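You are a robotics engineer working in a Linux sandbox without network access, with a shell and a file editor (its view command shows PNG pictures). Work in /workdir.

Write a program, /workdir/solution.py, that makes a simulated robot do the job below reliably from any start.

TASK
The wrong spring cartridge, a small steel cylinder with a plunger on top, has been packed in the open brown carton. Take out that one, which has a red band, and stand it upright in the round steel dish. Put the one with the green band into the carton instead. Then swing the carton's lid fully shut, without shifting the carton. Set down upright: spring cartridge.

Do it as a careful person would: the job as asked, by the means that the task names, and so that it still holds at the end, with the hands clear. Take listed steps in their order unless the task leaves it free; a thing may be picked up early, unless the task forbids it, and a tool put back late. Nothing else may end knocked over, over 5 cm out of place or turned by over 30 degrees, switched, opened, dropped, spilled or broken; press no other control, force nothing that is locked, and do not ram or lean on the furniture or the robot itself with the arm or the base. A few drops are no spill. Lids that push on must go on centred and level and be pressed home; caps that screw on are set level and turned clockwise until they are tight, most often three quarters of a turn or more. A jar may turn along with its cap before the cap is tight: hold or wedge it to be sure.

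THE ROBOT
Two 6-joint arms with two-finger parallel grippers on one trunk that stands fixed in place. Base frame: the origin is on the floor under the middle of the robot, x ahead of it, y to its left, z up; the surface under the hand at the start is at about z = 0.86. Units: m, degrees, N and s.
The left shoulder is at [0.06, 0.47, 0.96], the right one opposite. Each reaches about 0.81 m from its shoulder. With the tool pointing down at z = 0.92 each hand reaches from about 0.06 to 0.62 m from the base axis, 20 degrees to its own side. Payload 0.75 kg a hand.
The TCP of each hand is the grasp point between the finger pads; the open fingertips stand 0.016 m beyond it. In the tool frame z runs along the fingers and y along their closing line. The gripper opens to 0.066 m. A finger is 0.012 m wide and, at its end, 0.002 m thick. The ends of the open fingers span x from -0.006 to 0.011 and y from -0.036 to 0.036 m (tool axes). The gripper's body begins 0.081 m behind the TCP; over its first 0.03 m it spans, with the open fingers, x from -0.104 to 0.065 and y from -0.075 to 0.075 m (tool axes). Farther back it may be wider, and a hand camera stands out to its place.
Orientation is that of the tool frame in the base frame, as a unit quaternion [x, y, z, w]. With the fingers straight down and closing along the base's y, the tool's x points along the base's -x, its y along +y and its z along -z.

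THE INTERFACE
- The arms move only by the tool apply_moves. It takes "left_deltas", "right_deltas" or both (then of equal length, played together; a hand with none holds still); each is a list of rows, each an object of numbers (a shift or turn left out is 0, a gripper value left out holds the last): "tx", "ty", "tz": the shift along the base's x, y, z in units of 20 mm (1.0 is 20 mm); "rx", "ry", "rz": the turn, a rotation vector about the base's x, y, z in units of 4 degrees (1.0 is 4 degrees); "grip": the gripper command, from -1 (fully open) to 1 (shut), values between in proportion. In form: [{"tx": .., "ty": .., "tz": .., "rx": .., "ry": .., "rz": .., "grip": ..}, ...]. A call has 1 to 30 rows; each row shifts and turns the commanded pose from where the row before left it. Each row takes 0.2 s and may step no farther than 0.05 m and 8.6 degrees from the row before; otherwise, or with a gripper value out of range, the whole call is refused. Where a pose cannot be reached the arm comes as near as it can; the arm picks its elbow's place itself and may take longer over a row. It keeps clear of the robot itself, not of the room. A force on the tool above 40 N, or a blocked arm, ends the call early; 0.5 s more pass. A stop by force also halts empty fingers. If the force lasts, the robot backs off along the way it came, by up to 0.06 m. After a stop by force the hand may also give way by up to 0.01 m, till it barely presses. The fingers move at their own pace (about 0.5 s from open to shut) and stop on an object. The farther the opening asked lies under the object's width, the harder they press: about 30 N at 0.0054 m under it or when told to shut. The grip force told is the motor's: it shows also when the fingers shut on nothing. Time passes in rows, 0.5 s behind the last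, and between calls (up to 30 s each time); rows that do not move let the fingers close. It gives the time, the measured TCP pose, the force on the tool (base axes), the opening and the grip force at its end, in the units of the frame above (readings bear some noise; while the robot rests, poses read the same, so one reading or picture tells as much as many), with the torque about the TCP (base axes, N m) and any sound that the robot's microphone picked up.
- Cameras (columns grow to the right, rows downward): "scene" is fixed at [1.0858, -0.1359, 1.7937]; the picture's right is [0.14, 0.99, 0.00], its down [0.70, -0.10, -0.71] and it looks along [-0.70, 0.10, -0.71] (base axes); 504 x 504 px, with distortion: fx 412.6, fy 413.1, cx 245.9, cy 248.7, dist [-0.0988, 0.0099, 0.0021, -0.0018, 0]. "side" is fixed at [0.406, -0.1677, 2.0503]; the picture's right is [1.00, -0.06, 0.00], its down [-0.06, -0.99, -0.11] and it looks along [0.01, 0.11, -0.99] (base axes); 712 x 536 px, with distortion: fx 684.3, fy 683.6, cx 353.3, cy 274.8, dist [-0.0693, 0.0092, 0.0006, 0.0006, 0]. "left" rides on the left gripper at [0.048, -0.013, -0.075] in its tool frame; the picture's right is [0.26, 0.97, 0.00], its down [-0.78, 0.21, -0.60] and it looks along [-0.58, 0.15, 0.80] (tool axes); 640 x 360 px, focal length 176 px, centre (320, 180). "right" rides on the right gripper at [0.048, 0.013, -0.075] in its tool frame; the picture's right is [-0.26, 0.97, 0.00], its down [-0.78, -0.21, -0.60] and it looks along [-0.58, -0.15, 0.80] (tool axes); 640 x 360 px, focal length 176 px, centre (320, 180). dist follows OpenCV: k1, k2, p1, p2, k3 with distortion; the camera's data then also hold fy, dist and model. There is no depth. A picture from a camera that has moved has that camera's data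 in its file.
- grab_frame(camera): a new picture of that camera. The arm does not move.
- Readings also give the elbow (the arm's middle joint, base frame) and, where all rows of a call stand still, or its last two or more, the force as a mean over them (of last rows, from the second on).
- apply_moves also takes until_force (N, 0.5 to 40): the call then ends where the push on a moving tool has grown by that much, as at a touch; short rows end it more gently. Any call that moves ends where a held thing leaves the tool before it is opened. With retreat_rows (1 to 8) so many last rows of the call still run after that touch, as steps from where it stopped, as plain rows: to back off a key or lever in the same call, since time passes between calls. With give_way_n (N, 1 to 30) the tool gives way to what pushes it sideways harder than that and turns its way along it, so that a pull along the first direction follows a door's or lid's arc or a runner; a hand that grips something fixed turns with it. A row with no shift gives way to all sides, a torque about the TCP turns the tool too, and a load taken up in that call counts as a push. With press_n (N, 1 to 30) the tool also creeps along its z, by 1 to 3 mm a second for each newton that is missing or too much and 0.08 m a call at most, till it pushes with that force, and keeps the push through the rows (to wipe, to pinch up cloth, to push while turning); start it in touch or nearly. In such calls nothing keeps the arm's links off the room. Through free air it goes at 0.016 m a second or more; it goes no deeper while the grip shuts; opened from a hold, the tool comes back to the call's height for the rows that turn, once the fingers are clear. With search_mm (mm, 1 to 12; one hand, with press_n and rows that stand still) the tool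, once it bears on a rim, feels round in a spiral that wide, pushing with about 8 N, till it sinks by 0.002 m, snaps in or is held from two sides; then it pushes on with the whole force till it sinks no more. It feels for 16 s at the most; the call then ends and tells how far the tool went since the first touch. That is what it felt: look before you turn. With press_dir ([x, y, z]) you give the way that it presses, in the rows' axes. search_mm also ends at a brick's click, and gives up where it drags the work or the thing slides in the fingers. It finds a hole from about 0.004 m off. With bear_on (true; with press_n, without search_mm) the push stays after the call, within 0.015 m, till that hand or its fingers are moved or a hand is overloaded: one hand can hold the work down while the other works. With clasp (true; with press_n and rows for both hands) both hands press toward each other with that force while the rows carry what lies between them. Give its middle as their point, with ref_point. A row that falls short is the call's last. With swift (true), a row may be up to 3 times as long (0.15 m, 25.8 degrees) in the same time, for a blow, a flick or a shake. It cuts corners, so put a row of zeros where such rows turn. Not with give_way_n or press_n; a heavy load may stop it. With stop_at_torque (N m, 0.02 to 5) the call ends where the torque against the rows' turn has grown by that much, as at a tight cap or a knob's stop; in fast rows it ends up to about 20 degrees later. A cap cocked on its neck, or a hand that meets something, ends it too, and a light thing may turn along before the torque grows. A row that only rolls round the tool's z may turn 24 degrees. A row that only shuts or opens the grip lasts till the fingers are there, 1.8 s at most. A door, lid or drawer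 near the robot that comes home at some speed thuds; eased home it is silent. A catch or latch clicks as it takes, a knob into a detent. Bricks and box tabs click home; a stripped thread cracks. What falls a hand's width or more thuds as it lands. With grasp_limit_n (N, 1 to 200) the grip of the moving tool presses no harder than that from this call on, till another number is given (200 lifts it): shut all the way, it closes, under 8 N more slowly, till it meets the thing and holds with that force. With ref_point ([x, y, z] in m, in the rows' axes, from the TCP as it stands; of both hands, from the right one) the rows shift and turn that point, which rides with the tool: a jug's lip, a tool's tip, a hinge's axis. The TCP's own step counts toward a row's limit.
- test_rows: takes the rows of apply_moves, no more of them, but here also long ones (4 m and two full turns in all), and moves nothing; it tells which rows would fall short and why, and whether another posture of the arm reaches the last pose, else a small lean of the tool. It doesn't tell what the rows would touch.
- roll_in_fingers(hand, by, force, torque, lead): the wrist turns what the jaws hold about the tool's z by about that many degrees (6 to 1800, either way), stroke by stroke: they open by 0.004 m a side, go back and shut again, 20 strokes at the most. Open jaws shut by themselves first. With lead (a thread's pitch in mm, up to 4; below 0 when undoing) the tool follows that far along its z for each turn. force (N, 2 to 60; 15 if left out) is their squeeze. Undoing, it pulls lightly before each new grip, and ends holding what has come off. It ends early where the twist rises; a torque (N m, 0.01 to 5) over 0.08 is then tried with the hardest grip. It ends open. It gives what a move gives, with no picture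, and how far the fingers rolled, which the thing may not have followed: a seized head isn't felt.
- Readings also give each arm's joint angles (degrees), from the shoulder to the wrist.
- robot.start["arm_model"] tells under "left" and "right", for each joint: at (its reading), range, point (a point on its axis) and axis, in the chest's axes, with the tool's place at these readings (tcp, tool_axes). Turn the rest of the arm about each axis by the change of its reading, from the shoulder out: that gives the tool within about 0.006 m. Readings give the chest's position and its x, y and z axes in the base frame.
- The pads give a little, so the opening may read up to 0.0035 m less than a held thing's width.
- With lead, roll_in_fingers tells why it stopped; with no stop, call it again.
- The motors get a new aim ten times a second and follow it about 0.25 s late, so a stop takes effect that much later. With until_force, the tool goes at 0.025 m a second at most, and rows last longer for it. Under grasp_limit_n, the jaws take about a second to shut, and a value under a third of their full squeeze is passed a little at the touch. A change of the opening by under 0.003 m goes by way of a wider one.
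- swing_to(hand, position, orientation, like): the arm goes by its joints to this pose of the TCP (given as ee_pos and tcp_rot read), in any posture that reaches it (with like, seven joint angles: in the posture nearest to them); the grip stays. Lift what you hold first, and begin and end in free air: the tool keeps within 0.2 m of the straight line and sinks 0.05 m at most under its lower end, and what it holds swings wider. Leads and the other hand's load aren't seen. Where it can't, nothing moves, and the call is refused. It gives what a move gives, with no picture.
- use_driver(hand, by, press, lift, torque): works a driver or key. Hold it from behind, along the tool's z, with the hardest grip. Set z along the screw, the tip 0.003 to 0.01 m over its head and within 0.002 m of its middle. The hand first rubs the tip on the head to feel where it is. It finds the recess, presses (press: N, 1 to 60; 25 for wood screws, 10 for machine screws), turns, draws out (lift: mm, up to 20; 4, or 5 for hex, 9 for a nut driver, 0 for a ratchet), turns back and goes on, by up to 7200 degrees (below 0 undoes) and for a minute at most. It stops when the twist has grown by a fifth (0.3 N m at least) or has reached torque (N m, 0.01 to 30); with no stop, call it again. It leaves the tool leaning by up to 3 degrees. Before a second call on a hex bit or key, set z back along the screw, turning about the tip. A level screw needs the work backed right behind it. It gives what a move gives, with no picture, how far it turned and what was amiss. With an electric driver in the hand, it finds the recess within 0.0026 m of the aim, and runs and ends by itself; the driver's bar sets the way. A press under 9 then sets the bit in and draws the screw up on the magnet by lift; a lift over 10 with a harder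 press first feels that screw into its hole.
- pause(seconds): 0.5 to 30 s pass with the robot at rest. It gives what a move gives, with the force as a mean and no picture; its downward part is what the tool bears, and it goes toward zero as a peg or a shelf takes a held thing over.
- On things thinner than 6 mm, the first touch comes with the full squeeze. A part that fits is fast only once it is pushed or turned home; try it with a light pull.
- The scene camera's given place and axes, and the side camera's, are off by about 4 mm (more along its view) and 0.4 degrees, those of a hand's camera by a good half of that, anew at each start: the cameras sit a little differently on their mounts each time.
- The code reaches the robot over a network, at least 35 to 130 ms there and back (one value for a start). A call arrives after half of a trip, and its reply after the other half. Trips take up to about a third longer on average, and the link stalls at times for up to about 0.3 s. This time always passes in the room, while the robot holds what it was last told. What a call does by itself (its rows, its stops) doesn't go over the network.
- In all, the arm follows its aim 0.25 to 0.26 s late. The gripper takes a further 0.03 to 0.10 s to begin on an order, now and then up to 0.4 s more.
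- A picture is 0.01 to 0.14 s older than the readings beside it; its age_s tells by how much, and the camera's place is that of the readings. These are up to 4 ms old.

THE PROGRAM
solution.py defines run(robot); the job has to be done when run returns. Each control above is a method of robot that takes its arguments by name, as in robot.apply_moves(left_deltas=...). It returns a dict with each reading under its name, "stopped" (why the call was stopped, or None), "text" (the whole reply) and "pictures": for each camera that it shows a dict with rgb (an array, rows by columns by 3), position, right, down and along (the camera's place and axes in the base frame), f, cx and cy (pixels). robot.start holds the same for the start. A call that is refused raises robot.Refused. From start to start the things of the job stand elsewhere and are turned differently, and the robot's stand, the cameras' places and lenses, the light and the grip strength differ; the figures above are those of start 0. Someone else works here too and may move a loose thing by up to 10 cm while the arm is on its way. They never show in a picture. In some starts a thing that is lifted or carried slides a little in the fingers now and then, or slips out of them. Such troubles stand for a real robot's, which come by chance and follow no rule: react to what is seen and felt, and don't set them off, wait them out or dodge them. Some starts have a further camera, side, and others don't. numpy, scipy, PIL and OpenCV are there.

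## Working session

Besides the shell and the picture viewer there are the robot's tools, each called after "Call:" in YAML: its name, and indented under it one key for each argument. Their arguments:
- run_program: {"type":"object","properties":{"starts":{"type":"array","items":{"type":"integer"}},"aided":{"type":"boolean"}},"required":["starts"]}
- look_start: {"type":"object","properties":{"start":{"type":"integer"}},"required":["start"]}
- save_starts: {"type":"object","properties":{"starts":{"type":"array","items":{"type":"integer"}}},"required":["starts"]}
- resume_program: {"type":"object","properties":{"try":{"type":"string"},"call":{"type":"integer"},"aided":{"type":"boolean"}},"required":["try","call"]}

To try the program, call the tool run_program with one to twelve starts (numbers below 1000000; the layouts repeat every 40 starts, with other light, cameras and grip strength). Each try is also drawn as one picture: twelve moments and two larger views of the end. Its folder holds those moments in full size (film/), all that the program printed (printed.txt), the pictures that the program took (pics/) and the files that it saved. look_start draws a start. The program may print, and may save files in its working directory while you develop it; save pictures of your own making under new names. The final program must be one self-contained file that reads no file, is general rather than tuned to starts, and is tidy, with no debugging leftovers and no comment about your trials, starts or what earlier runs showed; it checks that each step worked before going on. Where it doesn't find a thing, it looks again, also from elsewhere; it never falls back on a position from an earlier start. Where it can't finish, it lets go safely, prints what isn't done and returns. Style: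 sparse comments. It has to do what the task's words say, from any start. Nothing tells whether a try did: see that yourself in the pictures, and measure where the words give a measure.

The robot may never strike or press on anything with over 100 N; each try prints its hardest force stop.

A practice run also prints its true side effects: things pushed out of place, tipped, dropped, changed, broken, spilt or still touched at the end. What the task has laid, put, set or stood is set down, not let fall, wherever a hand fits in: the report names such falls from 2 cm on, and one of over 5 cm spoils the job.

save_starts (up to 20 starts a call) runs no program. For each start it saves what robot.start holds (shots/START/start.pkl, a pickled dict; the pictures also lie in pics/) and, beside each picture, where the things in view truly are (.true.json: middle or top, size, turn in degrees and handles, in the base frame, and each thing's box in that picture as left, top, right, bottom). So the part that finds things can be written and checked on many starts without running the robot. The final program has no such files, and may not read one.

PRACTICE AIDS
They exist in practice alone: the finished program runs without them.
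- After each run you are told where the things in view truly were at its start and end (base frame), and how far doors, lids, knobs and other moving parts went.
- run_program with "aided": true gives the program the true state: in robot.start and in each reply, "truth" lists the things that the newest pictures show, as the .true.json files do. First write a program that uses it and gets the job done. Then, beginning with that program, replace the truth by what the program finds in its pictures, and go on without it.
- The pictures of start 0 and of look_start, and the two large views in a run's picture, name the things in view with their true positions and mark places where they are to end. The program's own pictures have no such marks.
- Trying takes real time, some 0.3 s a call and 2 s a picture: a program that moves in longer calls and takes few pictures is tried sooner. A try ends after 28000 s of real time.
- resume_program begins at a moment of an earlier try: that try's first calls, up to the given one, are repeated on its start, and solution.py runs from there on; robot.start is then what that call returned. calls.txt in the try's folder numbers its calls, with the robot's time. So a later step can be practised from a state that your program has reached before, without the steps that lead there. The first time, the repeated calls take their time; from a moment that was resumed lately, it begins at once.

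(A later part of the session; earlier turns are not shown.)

View /workdir/runs/037_start620/film.png

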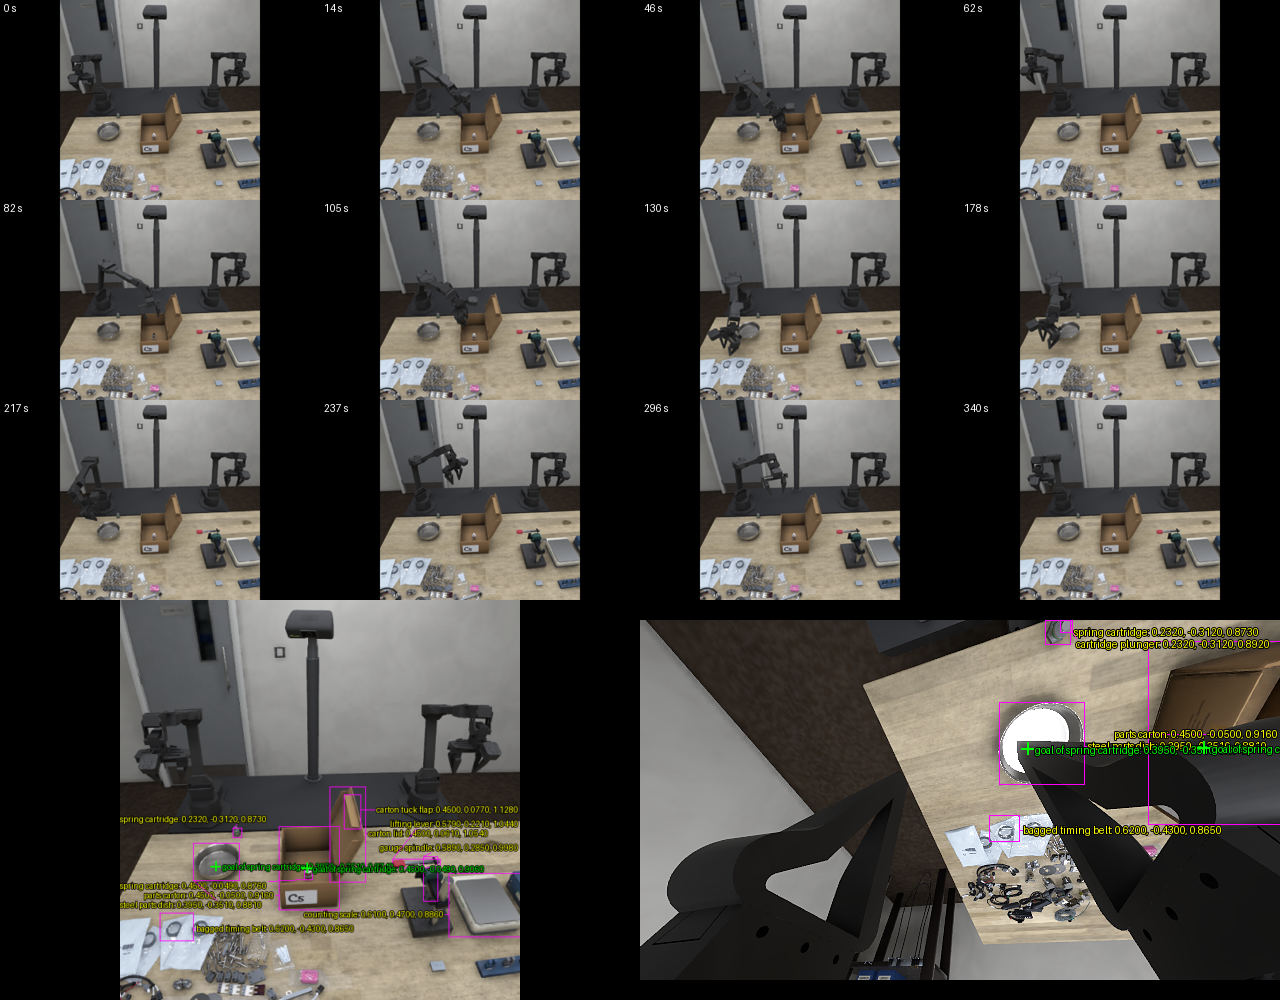

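```bash
cd /workdir && sed -n 1,480p solution.py
```

```text
"""Swap the spring cartridge in the carton for the right one, then shut the lid.

A pose is (x, y, z, yaw, lean, tilt) of the TCP; the carton is (x, y, yaw, lid angle). Units: m and degrees.
"""
import itertools
import re
from functools import partial
from types import SimpleNamespace

import cv2
import numpy as np
from scipy.spatial.transform import Rotation

TABLE, FAR = 0.86, 9.0
UP = np.array([0.0, 0.0, 1.0])

# Carton: half length, half width, height, card thickness, lid length. The hinge is on its +y side.
HX, HY, HIGH, CARD, LID = 0.119, 0.0825, 0.112, 0.003, 0.166
DISH_RADIUS, DISH_HIGH, DISH_INNER, DISH_FLOOR = 0.075, 0.042, 0.063, 0.014
# Cartridge: the height of its middle, standing and lying; from there, its band, and (radius, from, to) of its
# hexagonal foot, its body, and the plunger's stem and head.
STANDING, LYING, BODY, BAND = 0.016, 0.012, 0.011, (0.001, 0.006)
SHAPE = ((0.013, -STANDING, -0.009), (BODY, -0.009, 0.011), (0.0036, 0.011, 0.0215), (0.0065, 0.0215, 0.024))
RESTING = [UP] + [np.array([0.996 * np.cos(a), 0.996 * np.sin(a), -0.09]) for a in np.radians(range(0, 360, 15))]

SHOULDER = {'left': np.array([0.06, 0.47, 0.96]), 'right': np.array([0.06, -0.47, 0.96])}
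UPPER_ARM, FOREARM, WRIST, MAX_GAP, OPEN = 0.3058, 0.3, 0.2, 0.066, 0.046
# Tool frame: where a held cartridge's middle belongs, the fingertips, the camera, a place in its clear view.
PINCH, TIP, CAMERA, SIGHT = np.array([[0.0025, 0, 0.013], [0.0025, 0, 0.016], [0.048, 0, -0.075], [0.005, 0, 0.17]])
# A cartridge is held by its body or, where room is short, this much higher by the plunger's head.
HOLDS = (0.0, 0.017)
# Poses are rated by the room round the hand, up to ROOM, less costs, as for each degree that a cartridge is set askew.
# What is lacking to TIGHT counts thrice.
ROOM, TIGHT, SLANT_COST = 0.02, 0.004, 6e-4
# The way down to a cartridge or its place has about so many levels, this far apart.
TOP, LEVEL = 9, 0.015
# How far off a hand may be (shifts and turns) at a first look and at a later one; its sag per reach squared.
WIDE, NARROW, SAG = (0.012, 0.012, 0.004, 3, 3, 3), (0.003, 0.003, 0.002, 1, 1, 1), 0.075
LEANS, TILTS = np.arange(-48, 49, 4), (-12, -6, 0, 6, 12)


class Setback(Exception):
    """A step went wrong and is worth another try."""


class Failed(Exception):
    """The job can't be finished."""


def first(entry):
    return entry[0]


def unit(v):
    return v / np.maximum(np.linalg.norm(v, axis=-1, keepdims=True), 1e-9)


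def turn(axis, degrees):
    return Rotation.from_euler(axis, degrees, degrees=True).as_matrix()


def tool_axes(angles):
    """All zero is fingers down. Lean swings their tips out toward the heading yaw, tilt swings them sideways."""
    return turn('ZYX', np.asarray(angles) * (1, -1, 1)) * (-1, 1, -1)


def grid(*ranges):
    return np.stack(np.meshgrid(*ranges, indexing='ij'), -1).reshape(-1, len(ranges))


class View:
    """A picture with its camera. Given the arm that carries the camera, the fingers are left out."""

    def __init__(self, picture, arm=None):
        self.rgb = np.asarray(picture['rgb'])[..., :3].astype(np.float32) / 255
        self.position = np.array(picture['position'], float)
        self.axes = np.array([picture['right'], picture['down'], picture['along']], float)
        self.focal = np.array([picture['f'], picture.get('fy') or picture['f']])
        self.centre = np.array([picture['cx'], picture['cy']])
        self.dist = picture.get('dist')
        self.free = np.ones(self.rgb.shape[:2], np.float32)
        self.redness, self.fields = self.tones(0.5)[..., 1].copy(), {}
        if arm is not None:
            self.tcp = arm.position - arm.shift
            self.move(arm.shift, arm.twist)
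            self.position += arm.axes @ arm.mount
            for piece in finger_pieces(arm.gap):
                outline = self.pixels(piece @ arm.axes.T + arm.position)
                cv2.fillConvexPoly(self.free, cv2.convexHull(outline.round().astype(np.int32)), 0)
            self.free = cv2.erode(self.free, np.ones((9, 9)))

    def move(self, shift, twist):
        """Shift the camera, and turn it about the TCP."""
        self.position = self.tcp + shift + twist @ (self.position - self.tcp)
        self.tcp, self.axes = self.tcp + shift, self.axes @ twist.T

    def pixels(self, points):
        local = ((points - self.position).reshape(-1, 3) @ self.axes.T).reshape(np.shape(points))
        flat = local[..., :2] / np.maximum(local[..., 2:], 1e-3)
        if self.dist is not None:
            k1, k2, p1, p2, k3 = self.dist
            x, y = flat[..., 0], flat[..., 1]
            r2 = np.minimum(x * x + y * y, 2)
            gain = 1 + r2 * (k1 + r2 * (k2 + r2 * k3))
            flat = np.stack([x * gain + 2 * p1 * x * y + p2 * (r2 + 2 * x * x),
                             y * gain + 2 * p2 * x * y + p1 * (r2 + 2 * y * y)], -1)
        return flat * self.focal + self.centre

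    def sample(self, image, pixels):
        flat = np.clip(pixels, -50, 5000).astype(np.float32).reshape(-1, pixels.shape[-2], 2)
        values = np.concatenate([cv2.remap(image, flat[i:i + 30000], None, cv2.INTER_LINEAR)
                                 for i in range(0, len(flat), 30000)])
        return values.reshape(pixels.shape[:-1] + image.shape[2:])

    def tones(self, blur=0.6):
        """Log brightness, red against green, and yellow against blue."""
        r, g, b = cv2.split(np.log(cv2.GaussianBlur(self.rgb, (0, 0), blur) + 0.12))
        return cv2.merge([(r + g + b) / 3, r - g, (r + g) / 2 - b])

    def field(self, blur):
        """Edge strength, saturating toward 1, as a vector at twice the edge's angle."""
        if blur not in self.fields:
            tones = self.tones() * np.float32([1, 2.5, 2])
            gx, gy = (cv2.Scharr(tones, cv2.CV_32F, *order, scale=1 / 32) for order in ((1, 0), (0, 1)))
            xx, yy, xy = (gx * gx).sum(-1), (gy * gy).sum(-1), (gx * gy).sum(-1)
            size = np.sqrt(xx + yy) + 1e-6
            scale = cv2.erode(self.free, np.ones((5, 5))) / (size * (size + 0.06))
            field = cv2.merge([(yy - xx) * scale, -2 * xy * scale])
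            self.fields[blur] = cv2.GaussianBlur(field, (0, 0), blur) * (1 + blur / 2) if blur else field
        return self.fields[blur]

    def match(self, points, directions, blur):
        """How well the picture's edges run through the points along the directions (-1 to 1 each)."""
        pixels = self.pixels(points)
        dx, dy = np.moveaxis(unit(self.pixels(points + 0.001 * directions) - pixels), -1, 0)
        field = self.sample(self.field(blur), pixels)
        return field[..., 0] * (dx * dx - dy * dy) + field[..., 1] * 2 * dx * dy

    def sees(self, points):
        return self.sample(self.free, self.pixels(points).reshape(1, -1, 2)).reshape(np.shape(points)[:-1]) > 0.99


def finger_pieces(gap):
    """Corners of convex pieces that cover the fingers in the hand camera's picture (tool frame)."""
    rings = ((-75, -2, 18, 26), (-53, -14, 27, 25), (-47, -12, 27, 25), (-33, -9, 18, 20), (15, -3, 9, 2))
    return [np.array([(x, side * (gap * 500 + y), z) for z, low, high, thick in pair
                      for x in (low, high) for y in (0.5, thick + 1)]) / 1000
            for side in (-1, 1) for pair in zip(rings, rings[1:])]


def climb(score, start, spread, rounds=10, count=160):
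    """Maximise score (of a batch of parameter rows) by sampling round the best rows, again and again."""
    random = np.random.default_rng(0)
    mean = best = np.array(start, float)
    shape = np.diag(np.array(spread, float))
    for _ in range(rounds):
        trials = mean + random.standard_normal((count, len(shape))) @ shape
        trials[0] = best
        scores = score(trials)
        elite = trials[np.argsort(-scores)[:count // 8]]
        shape = (elite - mean) / np.sqrt(len(elite))
        best, mean = elite[0], elite.mean(0)
    return best, float(scores.max())


def line_points(corners, spacing):
    """Points and directions along a chain of corners."""
    points, directions = [], []
    for a, b in zip(np.array(corners[:-1], float), np.array(corners[1:], float)):
        count = max(2, round(np.linalg.norm(b - a) / spacing))
        points.append(a + np.outer((np.arange(count) + 0.5) / count, b - a))
        directions.append(np.tile(unit(b - a), (count, 1)))
    return np.vstack(points), np.vstack(directions)


def ring_points(radius, height, count):
    angles = np.arange(count) * 2 * np.pi / count
    cos, sin = np.cos(angles), np.sin(angles)
    return np.c_[radius * cos, radius * sin, np.full(count, height)], np.c_[-sin, cos, 0 * cos]


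def joined(parts):
    return tuple(np.vstack(column) for column in zip(*parts))


def lid_point(x, along, angle, out=0.0):
    """A point on the lid, in the carton's frame."""
    cos, sin = np.cos(np.radians(angle)), np.sin(np.radians(angle))
    return np.stack(np.broadcast_arrays(x, HY - along * cos + out * sin, HIGH + along * sin + out * cos), -1)


def hidden_by_carton(points, eye, lid):
    """Which points (carton frame) the walls or the lid hide from the eye."""
    x, y, z = HX - CARD / 2, HY - CARD / 2, HIGH - 0.001
    faces = [((-x, s * y, -CARD), (2 * x, 0, 0), (0, 0, z + CARD)) for s in (-1, 1)]
    faces += [((s * x, -y, -CARD), (0, 2 * y, 0), (0, 0, z + CARD)) for s in (-1, 1)]
    hinge = lid_point(-x, 0, lid, 0.001)
    faces.append((hinge, (2 * x, 0, 0), lid_point(-x, LID - CARD, lid, 0.001) - hinge))
    rays = eye - points
    hidden = np.zeros(rays.shape[:-1], bool)
    for corner, a, b in np.array(faces, float):
        normal = np.cross(a, b)
        share = (corner - points) @ normal / (rays @ normal + 1e-12)
        hit = points + share[..., None] * rays - corner
        within = np.maximum(abs(hit @ a / (a @ a) - 0.5), abs(hit @ b / (b @ b) - 0.5)) < 0.5
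        hidden |= (share > 0) & (share < 1) & within
    return hidden


def box_edges(spacing):
    """The box's rims, corners and floor edges. Tabs line the front corners, and the end walls stand a little higher."""
    x, y, z, tab = HX - CARD, HY - CARD, HIGH + CARD, HY - 2 * CARD
    half = [[(0, -HY, 0), (HX, -HY, 0), (HX, HY, 0), (0, HY, 0)],
            [(HX, -HY, 0), (HX, -HY, z), (HX, HY, z), (HX, HY, 0)],
            [(tab, -tab, CARD), (x, -tab, CARD), (x, y, CARD), (0, y, CARD)],
            [(x, -HY, z), (x, HY, z)], [(x, y, CARD), (x, y, HIGH)], [(0, y, HIGH), (x, y, HIGH)],
            [(0, -HY, HIGH), (x, -HY, HIGH)], [(0, -y, CARD), (tab, -y, CARD)]]
    return joined(line_points(np.array(chain) * (side, 1, 1), spacing) for chain in half for side in (-1, 1))


def lid_edges(angle, spacing):
    corners = ((-HX, 0), (-HX, LID), (HX, LID), (HX, 0))
    return line_points([lid_point(x, along, angle, CARD) for x, along in corners], spacing)


def carton_frame(points, carton):
    return (points - (carton[0], carton[1], TABLE)) @ turn('z', carton[2])


def in_sight(view, edges, carton):
    keep = ~hidden_by_carton(edges[0], carton_frame(view.position, carton), carton[3])
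    return edges[0][keep], edges[1][keep]


def on_table(edges, rows):
    """The edges set on the table at each row's x, y and yaw."""
    axes = turn('z', rows[:, 2:3]).reshape(-1, 3, 3).transpose(0, 2, 1)
    return edges[0] @ axes + np.c_[rows[:, :2], np.full(len(rows), TABLE)][:, None], edges[1] @ axes


def peaks(rows, scores, count, apart):
    """Indices of the best rows that lie apart from each other."""
    found, scores = [], scores.copy()
    for _ in range(count):
        found.append(int(np.argmax(scores)))
        scores[np.linalg.norm(rows[:, :2] - rows[found[-1], :2], axis=1) < apart] = -np.inf
    return found


def in_batches(score, rows, size=2000):
    return np.concatenate([score(rows[i:i + size]) for i in range(0, len(rows), size)])


def carton_edges(view, carton):
    """The edges of the carton and its lid that show in the view (base frame)."""
    edges = in_sight(view, joined([box_edges(0.006), lid_edges(carton[3], 0.006)]), carton)
    return [column[0] for column in on_table(edges, np.array([carton]))]


def open_lid(views, carton):
    """How well an open lid fits on this carton at best, and its angle."""
    def fit(angle):
        edges = on_table(lid_edges(angle, 0.01), np.array([carton[:3]]))
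        return np.mean([view.match(*edges, 1.5).mean() for view in views])

    return max((fit(angle), angle) for angle in range(20, 176, 2))


def find_carton(views):
    """How well an open carton fits at best, and its (x, y, yaw, lid angle)."""
    def scorer(guess, spacing, blur, with_lid, used):
        edges = joined([box_edges(spacing)] + [lid_edges(guess[3], spacing)] * with_lid)
        shown = [(view, in_sight(view, edges, guess)) for view in used]
        return lambda rows: np.mean([view.match(*on_table(e, rows), blur).mean(1) for view, e in shown], 0)

    rows = grid(np.arange(0.25, 0.7, 0.01), np.arange(-0.35, 0.3, 0.01), np.arange(-30, 31, 6))
    scores = in_batches(scorer((*rows.mean(0), 110), 0.04, 2.5, False, views), rows)
    fits = []
    for i in peaks(rows, scores, 4, 0.025):
        row, _ = climb(scorer((*rows[i], 110), 0.02, 1.5, False, views), rows[i], (0.006, 0.006, 3), 5, 80)
        lid = open_lid(views, row)[1]
        each = [climb(scorer((*row, lid), 0.01, 0.7, True, [view]), row, (0.004, 0.004, 1), 5, 64) for view in views]
        fits.append((np.mean([fit for _, fit in each]), np.r_[np.mean([row for row, _ in each], 0), lid]))
    return max(fits, key=first)


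def dish_edges(count):
    return joined([ring_points(DISH_RADIUS, DISH_HIGH, count), ring_points(DISH_INNER, DISH_FLOOR, count * 2 // 3)])


def find_dish(views):
    """How well the dish fits at best, and its (x, y)."""
    edges = dish_edges(36)

    def scorer(blur, used):
        def score(rows):
            points = edges[0] + np.c_[rows, np.full(len(rows), TABLE)][:, None]
            return np.mean([view.match(points, edges[1], blur).mean(1) for view in used], 0)
        return score

    rows = grid(np.arange(0.15, 0.7, 0.006), np.arange(-0.7, 0.3, 0.006))
    fits = []
    for i in peaks(rows, in_batches(scorer(2, views), rows), 4, 0.02):
        each = [climb(scorer(0.7, [view]), rows[i], (0.005, 0.005), 5, 64) for view in views]
        weights = np.maximum([fit for _, fit in each], 0.01) ** 2
        fits.append((np.mean([fit for _, fit in each]), np.average([row for row, _ in each], 0, weights)))
    return max(fits, key=first)


def fit_mount(view, position, axes, gap):
    """How far a hand camera sits off its given place (tool frame), by the outline of the open fingertips."""
    half = 500 * gap + 1.3
    chains = ([(-7.9, half, -14), (-2.6, half, 18.6), (5.9, half, 18.6)],
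              [(5.9, half + 4.6, 18.6), (14.8, half + 12.9, -14)])
    points, directions = joined(line_points(np.array(chain) * (1, side, 1) / 1000, 0.002)
                                for chain in chains for side in (-1, 1))

    def score(blur, rows):
        edges = view.match((points - rows[:, None]) @ axes.T + position, directions @ axes.T, blur)
        return edges.mean(1) - 0.002 * ((rows / 0.002) ** 2).sum(1)

    offset = np.zeros(3)
    for blur, spread in ((2, 0.0025), (0.7, 0.0008)):
        offset, fit = climb(partial(score, blur), offset, [spread] * 3)
    return offset * (fit > 0.5)


def fit_hand(view, edges, spread):
    """The shift and turn of the hand about its TCP that lay the edges on the picture, and how well they fit."""
    pivot = view.position - view.tcp

    def scorer(guess, blur):
        def unmoved(rows):
            back = Rotation.from_rotvec(rows[:, 3:], degrees=True).as_matrix()
            return (edges[0] - view.position - rows[:, None, :3]) @ back + view.position, edges[1] @ back

        count = max(view.sees(unmoved(guess[None])[0]).sum(), 30)
        return lambda rows: (view.match(*unmoved(rows), blur).sum(1) / count
                             - 0.002 * ((rows / spread) ** 2).sum(1))

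    spread = np.array(spread)
    row = np.zeros(6)
    for blur, share, count in ((5, 1, 400), (2, 0.35, 160), (0.7, 0.12, 120)):
        row, fit = climb(scorer(row, blur), row, share * spread, 10, count)
    spun = Rotation.from_rotvec(row[3:], degrees=True).as_matrix()
    return row[:3] + pivot - spun @ pivot, spun, fit


def across(axis):
    """Two unit vectors square to the axis and to each other."""
    side = unit(np.cross(axis, (0.31, 0.95, 0.02)))
    return side, np.cross(axis, side)


def blob_scores(view, middles):
    """How much each place looks like a small steel thing alone on wood or card."""
    tones = view.tones(0.8)
    one, other = across(unit(middles - view.position))

    def disc(radius, count):
        offsets = ring_points(radius, 0, count)[0]
        return view.pixels(middles[:, None] + offsets[:, :1] * one[:, None] + offsets[:, 1:2] * other[:, None])

    inner, outer = disc(0.007, 6), disc(0.026, 12)
    inside, around = view.sample(tones, inner), view.sample(tones, outer)
    ground = np.median(around, 1, keepdims=True)
    warm = np.float32([0, 0.5, 1])
    cooler = np.quantile(around @ warm, 0.25, axis=1) - (inside @ warm).mean(1)
    stands_out = np.minimum(np.abs(inside - ground)[..., 0], 0.4).mean(1)
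    untidy = np.quantile(np.abs(around - ground)[..., 0], 0.65, axis=1)
    seen = view.sample(view.free, inner).min(1) * (view.sample(view.free, outer).mean(1) > 0.6)
    return seen * (cooler + 0.3 * stands_out - 0.6 * untidy)


def hidden_from(view, points, carton):
    return hidden_by_carton(carton_frame(points, carton), carton_frame(view.position, carton), carton[3])


def bench_grid(world, step):
    """Points over the stretch of bench before and beside the carton."""
    return grid(np.arange(0.17, 0.62, step), np.arange(-0.62, world.carton[1] + 0.15, step), [TABLE])


def as_map(points, values):
    return values.reshape(len(np.unique(points[:, 0])), -1)


def likely_spots(views, world, near=None):
    """Middles of what may be cartridges on the bench or in the carton, likeliest first."""
    if near is None:
        middles = bench_grid(world, 0.004) + STANDING * UP
    else:
        middles = grid(*[centre + np.arange(-0.14, 0.14, 0.003) for centre in near[:2]], [TABLE + STANDING])
    total = np.zeros(len(middles))
    for view in views:
        scores = in_batches(lambda rows: blob_scores(view, rows), middles, 10000)
        scores = as_map(middles, np.float32(np.maximum(scores, 0) * ~hidden_from(view, middles, world.carton)))
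        slack = cv2.dilate(scores, np.ones((5, 5))) if len(views) > 1 else scores
        total += (0.7 * slack + 0.3 * scores).ravel() / len(views)
    x, y, _ = np.abs(carton_frame(middles, world.carton)).T
    total[np.abs(np.maximum(x - HX, y - HY)) < 0.008] = 0
    total[np.linalg.norm(middles[:, :2] - world.dish, axis=1) < DISH_RADIUS] = 0
    return [middles[i] for i in peaks(middles, total, 3, 0.03) if total[i] > 0.06]


def bare_spots(views, world):
    """Places on the bench with nothing but wood round them, the barest first."""
    points = bench_grid(world, 0.005)
    from_dish = np.linalg.norm(points[:, :2] - world.dish, axis=1) - DISH_RADIUS
    bare = np.zeros(len(points), bool)
    for view in views:
        tones = view.sample(view.tones(), view.pixels(points[:, None]))[:, 0]
        seen = ~hidden_from(view, points, world.carton) & (from_dish > 0)
        wood = np.median(tones[seen & (from_dish < 0.06)], 0)
        bare |= seen & (np.abs(tones - wood) < (0.4, 0.07, 0.11)).all(1)
    bare &= (np.abs(carton_frame(points, world.carton))[:, :2] > (HX, HY)).any(1)
    room = 0.005 * cv2.distanceTransform(np.pad(as_map(points, np.uint8(bare)), 1), cv2.DIST_L2, 5)[1:-1, 1:-1].ravel()
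    return [points[i] for i in peaks(points, room, 24, 0.045) if room[i] > min(0.04, 0.8 * room.max())]


def cartridge_edges(eye):
    """The edges of a cartridge that an eye at this place (in its own frame) sees."""
    (foot, bottom, foot_top), (_, _, top), _, (head, _, head_top) = SHAPE
    corners = ring_points(foot / np.cos(np.pi / 6), 0, 6)[0]
    side = unit(np.cross(UP, eye))
    points, directions = joined(
        [ring_points(head, head_top, 18)] + [ring_points(BODY, z, 28) for z in (top, *BAND)]
        + [line_points(np.vstack([corners, corners[:1]]) + z * UP, 0.003) for z in (bottom, foot_top)]
        + [line_points([corner + bottom * UP, corner + foot_top * UP], 0.003) for corner in corners]
        + [line_points([s * r * side + z * UP for z in ends], 0.002) for r, *ends in SHAPE[1:3] for s in (-1, 1)])
    toward = unit(eye - points)
    rays = points[:, None] + np.arange(0.002, 0.05, 0.001)[:, None] * toward[:, None]
    radius, height = np.hypot(rays[..., 0], rays[..., 1]), rays[..., 2]
    hidden = np.any([(radius < r - 3e-4) & (height > low) & (height < high) for r, low, high in SHAPE], (0, 2))
    keep = ~hidden & (np.abs((toward * directions).sum(1)) < 0.8)
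    return points[keep], directions[keep]


def band_arcs(eye):
    """Arcs below, on and above the band that face an eye at this place (in the cartridge's frame)."""
    angles = np.arctan2(eye[1], eye[0]) + np.radians(np.arange(-48, 49, 16))
    return np.array([(BODY * np.cos(a), BODY * np.sin(a), z) for z in (-0.006, np.mean(BAND), 0.012) for a in angles])


def band_redness(view, arcs):
    """How much redder (or, below zero, greener) the band is than the steel on both sides, for each set of arcs."""
    below, band, above = view.sample(view.redness, view.pixels(arcs)).reshape(len(arcs), 3, -1).mean(2).T
    return np.median([band - below, band - above, 0 * band], 0)


def fit_cartridge(view, middle, axes, within, depth=0.006):
    """Middle, axis, fit and band redness of the cartridge near this place whose axis is near one of those given."""
    sight = unit(middle - view.position)
    shifts = np.array([*across(sight), sight])

    def pose(base, rows):
        """Middles, and frames with the axes as rows, for shifts, tilts and a spin."""
        leaning = Rotation.from_rotvec(rows[:, 3:5] @ base[:2], degrees=True).as_matrix()
        frames = leaning @ base.T @ turn('z', rows[:, 5:]).reshape(-1, 3, 3)
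        return (middle + rows[:, :3] @ shifts)[:, None], frames.transpose(0, 2, 1)

    def scorer(base, guess, blur):
        ((centre,),), (frame,) = pose(base, guess[None])
        eye = frame @ (view.position - centre)
        (points, directions), arcs = cartridge_edges(eye), band_arcs(eye)
        count = max(view.sees(points @ frame + centre).sum(), 0.7 * len(points))

        def score(rows):
            centres, frames = pose(base, rows)
            edges = view.match(points @ frames + centres, directions @ frames, blur).sum(1) / count
            band = 0.15 * np.tanh(np.abs(band_redness(view, arcs @ frames + centres)) / 0.2)
            return edges + band - 0.004 * ((rows[:, 2:5] / (depth, 5, 5)) ** 2).sum(1)
        return score

    pixel = np.linalg.norm(middle - view.position) / view.focal[0]
    steps = np.arange(-within, within + 1e-6, 1.3 * pixel)
    rows = grid(steps, steps, [0], [0], [0], [0])
    starts = []
    for axis in axes:
        base = np.array([*across(axis), axis])
```

```bash
cd /workdir && sed -n 480,815p solution.py
```

```text
        base = np.array([*across(axis), axis])
        scores = in_batches(scorer(base, np.zeros(6), 1.0), rows)
        starts += [(scores[i], base, rows[i]) for i in peaks(rows, scores, 3, 0.004)]
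    fits = []
    for (_, base, row), spin in itertools.product(starts[:1] + sorted(starts[1:], key=first)[-3:], (-20, 0, 20)):
        row = row + (0, 0, 0, 0, 0, spin)
        row, fit = climb(scorer(base, row, 0.8), row, (pixel, pixel, depth * 0.7, 3.5, 3.5, 7), 7, 96)
        fits.append((fit, base, row))
    _, base, row = max(fits, key=first)
    row, fit = climb(scorer(base, row, 0), row, (pixel / 2, pixel / 2, 0.002, 2, 2, 4), 10, 128)
    ((centre,),), (frame,) = pose(base, row[None])
    arcs = band_arcs(frame @ (view.position - centre)) @ frame + centre
    return centre, frame[2], fit, band_redness(view, arcs[None])[0]


def box_points(low, high, step=11):
    """Points along the edges of a box."""
    points = grid(*[np.linspace(a, b, int(np.ceil((b - a) / step)) + 1) for a, b in zip(low, high)])
    return points[((points == low) | (points == high)).sum(1) >= 2]


def hand_points(hand, gap):
    """Points on the gripper's rail, body, cameras and fingers, in its tool frame. The last eight are its tips."""
    parts = [box_points((-18, -75, -101), (18, 75, -75)),
             box_points((-38, -20, -135), (28, 20, -92), 22),
             box_points((-22, -30, -215), (22, 30, -135), 30),
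             box_points((-8, -8, -8), (8, 8, 8), 16) @ turn('y', -36).T + (54, 13 if hand == 'right' else -13, -83),
             box_points((-21, -21, -13), (21, 21, 13), 14) @ turn('y', 25).T + (-83, 0, -117)]
    for z, low, high, thick in ((-58, -29, 26, 27), (-42, -26, 26, 25), (-28, -21, 21, 20), (-14, -15, 16, 14),
                                (1, -10, 12, 8), (16, -4, 8, 2)):
        parts.append([(x, side * (gap * 500 + y), z) for x in (low, high) for y in (0, thick) for side in (-1, 1)])
    return np.vstack(parts) / 1000


def box_distance(*beyond):
    """Signed distance from a box, given how far beyond its faces the points lie along each axis."""
    outside = np.sqrt(sum(np.maximum(b, 0) ** 2 for b in beyond))
    return outside + np.minimum(np.maximum.reduce(beyond), 0)


def clearance(points, world):
    """Least distance of each set of points from the carton's walls and lid, the dish and the idle cartridge.

    Beyond the walls, as seen from a set's last point, all counts as solid, so that no set can straddle them.
    """
    x, y, z = np.moveaxis(carton_frame(points, world.carton).astype(np.float32), -1, 0)
    x, y, z = np.abs(x), y - HY, z - HIGH
    cos, sin = float(np.cos(np.radians(world.carton[3]))), float(np.sin(np.radians(world.carton[3])))
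    along, inward = z * sin - y * cos, -z * cos - y * sin
    outward = box_distance(x - HX, np.abs(y + HY) - HY) + CARD / 2
    flaps = np.abs(inward - 0.012) - 0.012
    radius = np.linalg.norm(points[..., :2] - world.dish, axis=-1)

    def sheet(offset, side, backing):
        return np.abs(offset + backing * np.sign(side)) - backing - 0.7 * CARD

    return np.minimum.reduce([
        box_distance(sheet(outward, outward[..., -1:], 1), z - CARD * (np.abs(x - HX) < 2 * CARD)),
        box_distance(x - HX, np.abs(along - LID / 2) - LID / 2, sheet(inward, inward.mean(-1, keepdims=True), 0.012)),
        box_distance(x - 0.072, np.abs(along - 0.161) - CARD, flaps),
        box_distance(np.abs(x - 0.115) - CARD, np.abs(along - 0.085) - 0.068, flaps),
        box_distance(np.abs(radius - DISH_RADIUS + 0.006) - 0.006, z + HIGH - DISH_HIGH),
        *(np.linalg.norm(points - middle, axis=-1) - 0.024 for middle in world.bystanders())]).min(-1)


def posture(hand, position, axes):
    """How far the arm stays inside its reach and its joints' ranges (10 degrees count as 0.01), and its forearm."""
    z = axes[..., 2]
    wrist = position - WRIST * z - SHOULDER[hand]
    span = np.linalg.norm(wrist, axis=-1, keepdims=True)
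    out = unit(wrist * (1, 1, 0))
    bend = (UPPER_ARM ** 2 + span ** 2 - FOREARM ** 2) / (2 * UPPER_ARM * span)
    rise = np.arcsin(wrist[..., 2:] / span) + np.arccos(np.clip(bend, -1, 1))
    forearm = unit(wrist - UPPER_ARM * (np.cos(rise) * out + np.sin(rise) * UP))
    hinge = unit(np.cross(forearm, z))
    pitch, roll, twist = (np.degrees(np.arccos(np.clip((a * b).sum(-1), -1, 1)))
                          for a, b in ((forearm, z), (hinge, axes[..., 1]), (hinge, np.cross(UP, out))))
    bracket = 0.083 * z - 0.085 * axes[..., 0]
    to_forearm = np.linalg.norm(bracket - np.minimum((bracket * forearm).sum(-1, keepdims=True), 0) * forearm, axis=-1)
    margin = np.minimum.reduce([0.594 - span[..., 0], span[..., 0] - 0.2, to_forearm - 0.065,
                                (119 - pitch) / 1000, (pitch - 15) / 1000, (164 - roll) / 1000, (78 - twist) / 1000])
    return margin, (SHOULDER[hand] + wrist)[:, None] - np.arange(0, 0.25, 0.03)[:, None] * forearm[:, None]


def rate(arm, poses, world, gap=OPEN, enough=ROOM):
    """The room round the hand, its load and the forearm at each pose, up to enough. Out of reach rates below zero."""
    axes = tool_axes(poses[:, 3:])
    margin, forearm = posture(arm.hand, poses[:, :3] - arm.shift, arm.twist.T @ axes)
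    rating = np.where(margin < 0, 5 * margin - 0.03, 0.1 * np.minimum(margin - 0.01, 0))
    near = margin > -0.005
    frames, origins = axes[near].transpose(0, 2, 1), poses[near, None, :3]
    cloud = hand_points(arm.hand, gap) @ frames + origins
    height = cloud[..., 2] - TABLE - DISH_FLOOR * (np.linalg.norm(cloud[..., :2] - world.dish, axis=-1) < DISH_INNER)
    room = [clearance(cloud, world), clearance(forearm[near], world) - 0.03,
            height[:, :-8].min(1) + 0.005, 5 * height[:, -8:].min(1)]
    if arm.load is not None:
        room.append(clearance(np.array([arm.load.middle - 0.008 * arm.load.axis]) @ frames + origins, world) - 0.017)
    rating[near] += np.minimum(np.minimum.reduce(room), enough)
    return rating


def bearing(hand, point):
    x, y, _ = point - SHOULDER[hand]
    return np.degrees(np.arctan2(y, x))


def farthest_shoulder(points):
    return np.maximum(*(np.linalg.norm(points - shoulder, axis=-1) for shoulder in SHOULDER.values()))


def trials(arm, spots, leans=LEANS, tilts=(0,)):
    """Poses at these spots, at all yaws that the wrist allows."""
    yaws = np.arange(-160, 161, 10)
    return np.vstack([grid(*spot[:, None], bearing(arm.hand, spot) + yaws, leans, tilts) for spot in spots])


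def anchored(rows, anchor):
    """The hand's poses that bring the anchor (a point in its tool frame) to each row's place."""
    return np.c_[rows[:, :3] - tool_axes(rows[:, 3:]) @ anchor, rows[:, 3:]]


def strain(arm, pose):
    """A cost of stretching the arm, as its joints' friction then reads as a force that can stop it."""
    span = np.linalg.norm(pose[..., :3] - WRIST * tool_axes(pose[..., 3:])[..., 2] - SHOULDER[arm.hand], axis=-1)
    return (0.25 if arm.strained else 0.12) * np.maximum(span - 0.55, 0)


def roomiest(arm, world, rows, anchor, cost, spread=None):
    """The rating and the pose of the hand that is best at these trial poses of the anchor, or within spread of them."""
    def score(rows):
        scores = -cost(rows) - 1e-5 * np.abs(rows[:, 3] - arm.pose[3])
        worth = scores >= scores.max() - 2 * ROOM
        poses = anchored(rows[worth], anchor)
        room = rate(arm, poses, world)
        shunned = sum((np.abs(poses - pose) < (0.03, 0.03, 0.01, 15, 10, 10)).all(1) for pose in world.shunned)
        scores[worth] += room + 2 * np.minimum(room - TIGHT, 0) - 0.003 * shunned - strain(arm, poses)
        return np.where(worth, scores, -np.inf)

    scores = score(rows)
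    found = [(scores.max(), rows[np.argmax(scores)])]
    if spread is not None:
        found = [climb(score, rows[i], spread, 6, 80)[::-1] for i in peaks(rows[:, 3:], scores, 3, 25)]
    rating, row = max(found, key=first)
    pose = anchored(row[None], anchor)[0]
    return rating + strain(arm, pose), pose


def stance(axis):
    """The lean at which a cartridge stands upright that is held with this axis (tool frame)."""
    return np.degrees(np.arctan2(-axis[..., 0], -axis[..., 2]))


def way_out(arm, pose, world):
    """Poses from this one up to where even a load that has slid down clears the carton, each as roomy as it can be."""
    path = [pose]
    while path[-1][2] < TABLE + HIGH + (0.05 if arm.load is None else 0.075):
        last = path[-1]
        # A load near the bench's edge is drawn in over the bench.
        inward = 0.025 * (arm.load is not None and len(path) > 1 and last[0] < world.carton[0] - HX)
        plain = last + (inward, 0, LEVEL, 0, 0, 0)
        if rate(arm, plain[None], world)[0] > ROOM - 1e-4:
            path.append(plain)
            continue
        sideways = (0,) if len(path) < 3 else (-0.005, 0, 0.005)
        steps = grid((-0.012, -0.006, -0.003, 0, 0.003, 0.006, 0.012), sideways, (LEVEL,),
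                     (-5, 0, 5), (-3, 0, 3), (-2, 0, 2))
        effort = np.abs(steps) @ (0.04, 0.06, 0, 4e-5, 1.6e-4, 1.6e-4)
        steps[:, :3] = steps[:, :3] @ turn('z', last[3]).T
        path.append((last + steps)[np.argmax(rate(arm, last + steps, world) - effort)])


def between(corners):
    """Poses in short steps along the straight lines through the corners."""
    path = [corners[0]]
    for a, b in zip(corners, corners[1:]):
        count = int(max(np.linalg.norm((b - a)[:3]) / 0.03, np.linalg.norm((b - a)[3:]) / 7))
        path.extend(np.linspace(a, b, count + 2)[1:])


def route(arm, goal, world):
    """A clear way from the arm's pose to the goal: straight, or else round by the best pose between them."""
    start, gap = arm.pose, arm.gap + 0.003
    enough = rate(arm, np.array([start, goal]), world, gap).min() - 0.003
    middle, shares = (start + goal) / 2, np.linspace(0, 1, 13)[1:, None, None]

    def score(vias):
        poses = np.concatenate([end + shares * (vias - end) for end in (start, goal)])
        rooms = rate(arm, poses.reshape(-1, 6), world, gap, 2 * ROOM).reshape(len(poses), -1)
        detour = np.abs(vias - middle) @ (0.02, 0.02, 0.02, 5e-5, 5e-5, 3e-4)
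        return rooms.min(0) + rooms.mean(0) - detour - np.maximum(min(start[2], goal[2]) - vias[:, 2], 0)

    ways = []
    for spread in (0, 1, 2.5):
        path = between([start, goal])
        if spread:
            scatter = spread * np.array((0.05, 0.05, 0.04, 15, 12, 3))
            via = climb(score, middle + (0, 0, 0.03, 0, 0, 0), scatter, 6, 64)[0]
            path = between([start, via, via, goal])
        ways.append((rate(arm, path, world, gap).min(), path))
        if ways[-1][0] > enough:
            break
    room, path = max(ways, key=first)
    if room < min(enough, 0.01):
        raise Setback('there is no clear way')
    return path


class Arm:
    """One arm. Its soft joints trail the aim, and the hand lies off its readings by a shift and a twist."""

    def __init__(self, robot, hand):
        self.robot, self.hand = robot, hand
        self.shift, self.twist = np.zeros(3), np.eye(3)
        self.load, self.strained = None, False
        self.read(robot.start)
        self.rebase()
        self.home = self.pose
        self.mount = fit_mount(View(robot.start['pictures'][hand]), self.position, self.axes, self.gap)

    def read(self, reply):
        self.reading = np.array(reply[self.hand + '_ee_pos']), Rotation.from_quat(reply[self.hand + '_tcp_rot'])
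        self.gap = reply[self.hand + '_finger_gap']

    def rebase(self):
        """Take the pose and the aim from where the hand is."""
        yaw, lean, tilt = Rotation.from_matrix(self.axes * (-1, 1, -1)).as_euler('ZYX', degrees=True)
        ahead = bearing(self.hand, self.position)
        self.aim, self.pose = self.reading, np.r_[self.position, ahead + (yaw - ahead + 180) % 360 - 180, -lean, tilt]

    @property
    def position(self):
        return self.reading[0] + self.shift

    @property
    def axes(self):
        return self.twist @ self.reading[1].as_matrix()

    def as_read(self, pose):
        return pose[:3] - self.shift, Rotation.from_matrix(self.twist.T @ tool_axes(pose[3:]))

    def send(self, aims, step=0.035, gap=None, rest=1):
        """Move the aim through (position, rotation) pairs, passing over those that are out of reach."""
        rows, begun = [], []
        for i, aim in enumerate(aims):
            shift, spin = aim[0] - self.aim[0], (aim[1] * self.aim[1].inv()).as_rotvec(degrees=True)
            count = max(1, int(np.ceil(max(np.linalg.norm(shift) / step, np.linalg.norm(spin) / 8))))
            values = np.r_[shift / 0.02, spin / 4] / count
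            rows += [dict(zip(('tx', 'ty', 'tz', 'rx', 'ry', 'rz'), values.tolist())) for _ in range(count)]
            begun += [i + 1] * count
            self.aim = aim
        rows += [{'tx': 0.0} for _ in range(rest)]
        if gap is not None:
            rows[0]['grip'] = 1 - 2 * gap / MAX_GAP
        for start in range(0, len(rows), 30):
            try:
                reply = self.robot.apply_moves(**{self.hand + '_deltas': rows[start:start + 30]})
            except self.robot.Refused as refusal:
                self.rebase()
                raise Setback(refusal) from refusal
            self.read(reply)
            self.check(reply['stopped'])
            short = re.search(r'out of reach.*?row (\d+)', reply['text'])
            if short and start + int(short[1]) <= len(begun):
                self.aim = self.reading
                return self.send(aims[begun[start + int(short[1]) - 1]:], step, None, rest)

    def check(self, stopped):
        if stopped:
            self.rebase()
            self.strained |= 'force' in stopped
        if self.load is not None and self.gap < 0.005:
            self.load, stopped = None, 'the cartridge slipped out of the fingers'
        if stopped:
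            raise Setback(stopped)

    def settle(self):
        """In free air the robot's own aim lies close over the hand, whatever stops have done to the reckoning."""
        lead = np.clip(self.aim[0] - self.reading[0], (-0.008, -0.008, 0), (0.008, 0.008, 0.025))
        self.aim = self.reading[0] + lead, self.aim[1]

    def follow(self, path, **options):
        self.pose = path[-1]
        self.send([self.as_read(pose) for pose in path], **options)

    def reach(self, pose, within=0.003, tries=4):
        """Move the aim by what is missing, till the hand is at the pose."""
        self.pose = pose
        position, rotation = self.as_read(pose)
        last = np.zeros(3)
        for tried in itertools.count():
            shift, spin = position - self.reading[0], rotation * self.reading[1].inv()
            if max(np.linalg.norm(shift), 0.06 * spin.magnitude()) < within or tried == tries:
                return
            # A stretched arm overshoots.
            last = shift * (0.5 if shift @ last < 0 else 1)
            lead = np.clip(self.aim[0] + last - position, -0.015, (0.015, 0.015, 0.03))
            lead_spin = np.clip((spin * self.aim[1] * rotation.inv()).as_rotvec(), -0.1, 0.1)
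            self.send([(position + lead, Rotation.from_rotvec(lead_spin) * rotation)], step=0.012)

    def touch_down(self, height, stalls):
        """Sink in short steps till the hand stalls at about this height. False if it meets nothing."""
        stalled = 0
        for _ in range(24):
            above = self.position[2] - height
            if stalled == stalls or self.aim[0][2] < self.reading[0][2] - 0.018:
                return True
            if above < -0.016:
                break
            self.send([(self.aim[0] - np.clip(above - 0.006, 0.0025, 0.008) * UP, self.aim[1])], step=0.004)
            stalled = stalled + 1 if above < 0.006 and height + above - self.position[2] < 0.001 else 0
        return False

    def release(self):
        """Open. A plunger's head whose rim has bitten into a pad would go with it, so it is rocked loose."""
        bitten, self.load = self.gap < 0.0123, None
        self.grip(OPEN)
        if bitten:
            self.send([(self.aim[0], self.aim[1] * Rotation.from_matrix(turn('x', angle))) for angle in (-12, 12, 0)])

    def grip(self, gap):
        self.send([], gap=gap, rest=3)

    def look(self):
        return View(self.robot.grab_frame(camera=self.hand)['pictures'][self.hand], self)

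    def correct(self, view, shift, twist):
        """Take up the height and the twist that a picture showed; the rest of the shift is the landmark's."""
        view.move(shift * UP, twist)
        self.shift, self.twist = self.shift + shift * UP, twist @ self.twist


class Job:
    """The robot with what it knows of the carton, the dish and the cartridges."""
```

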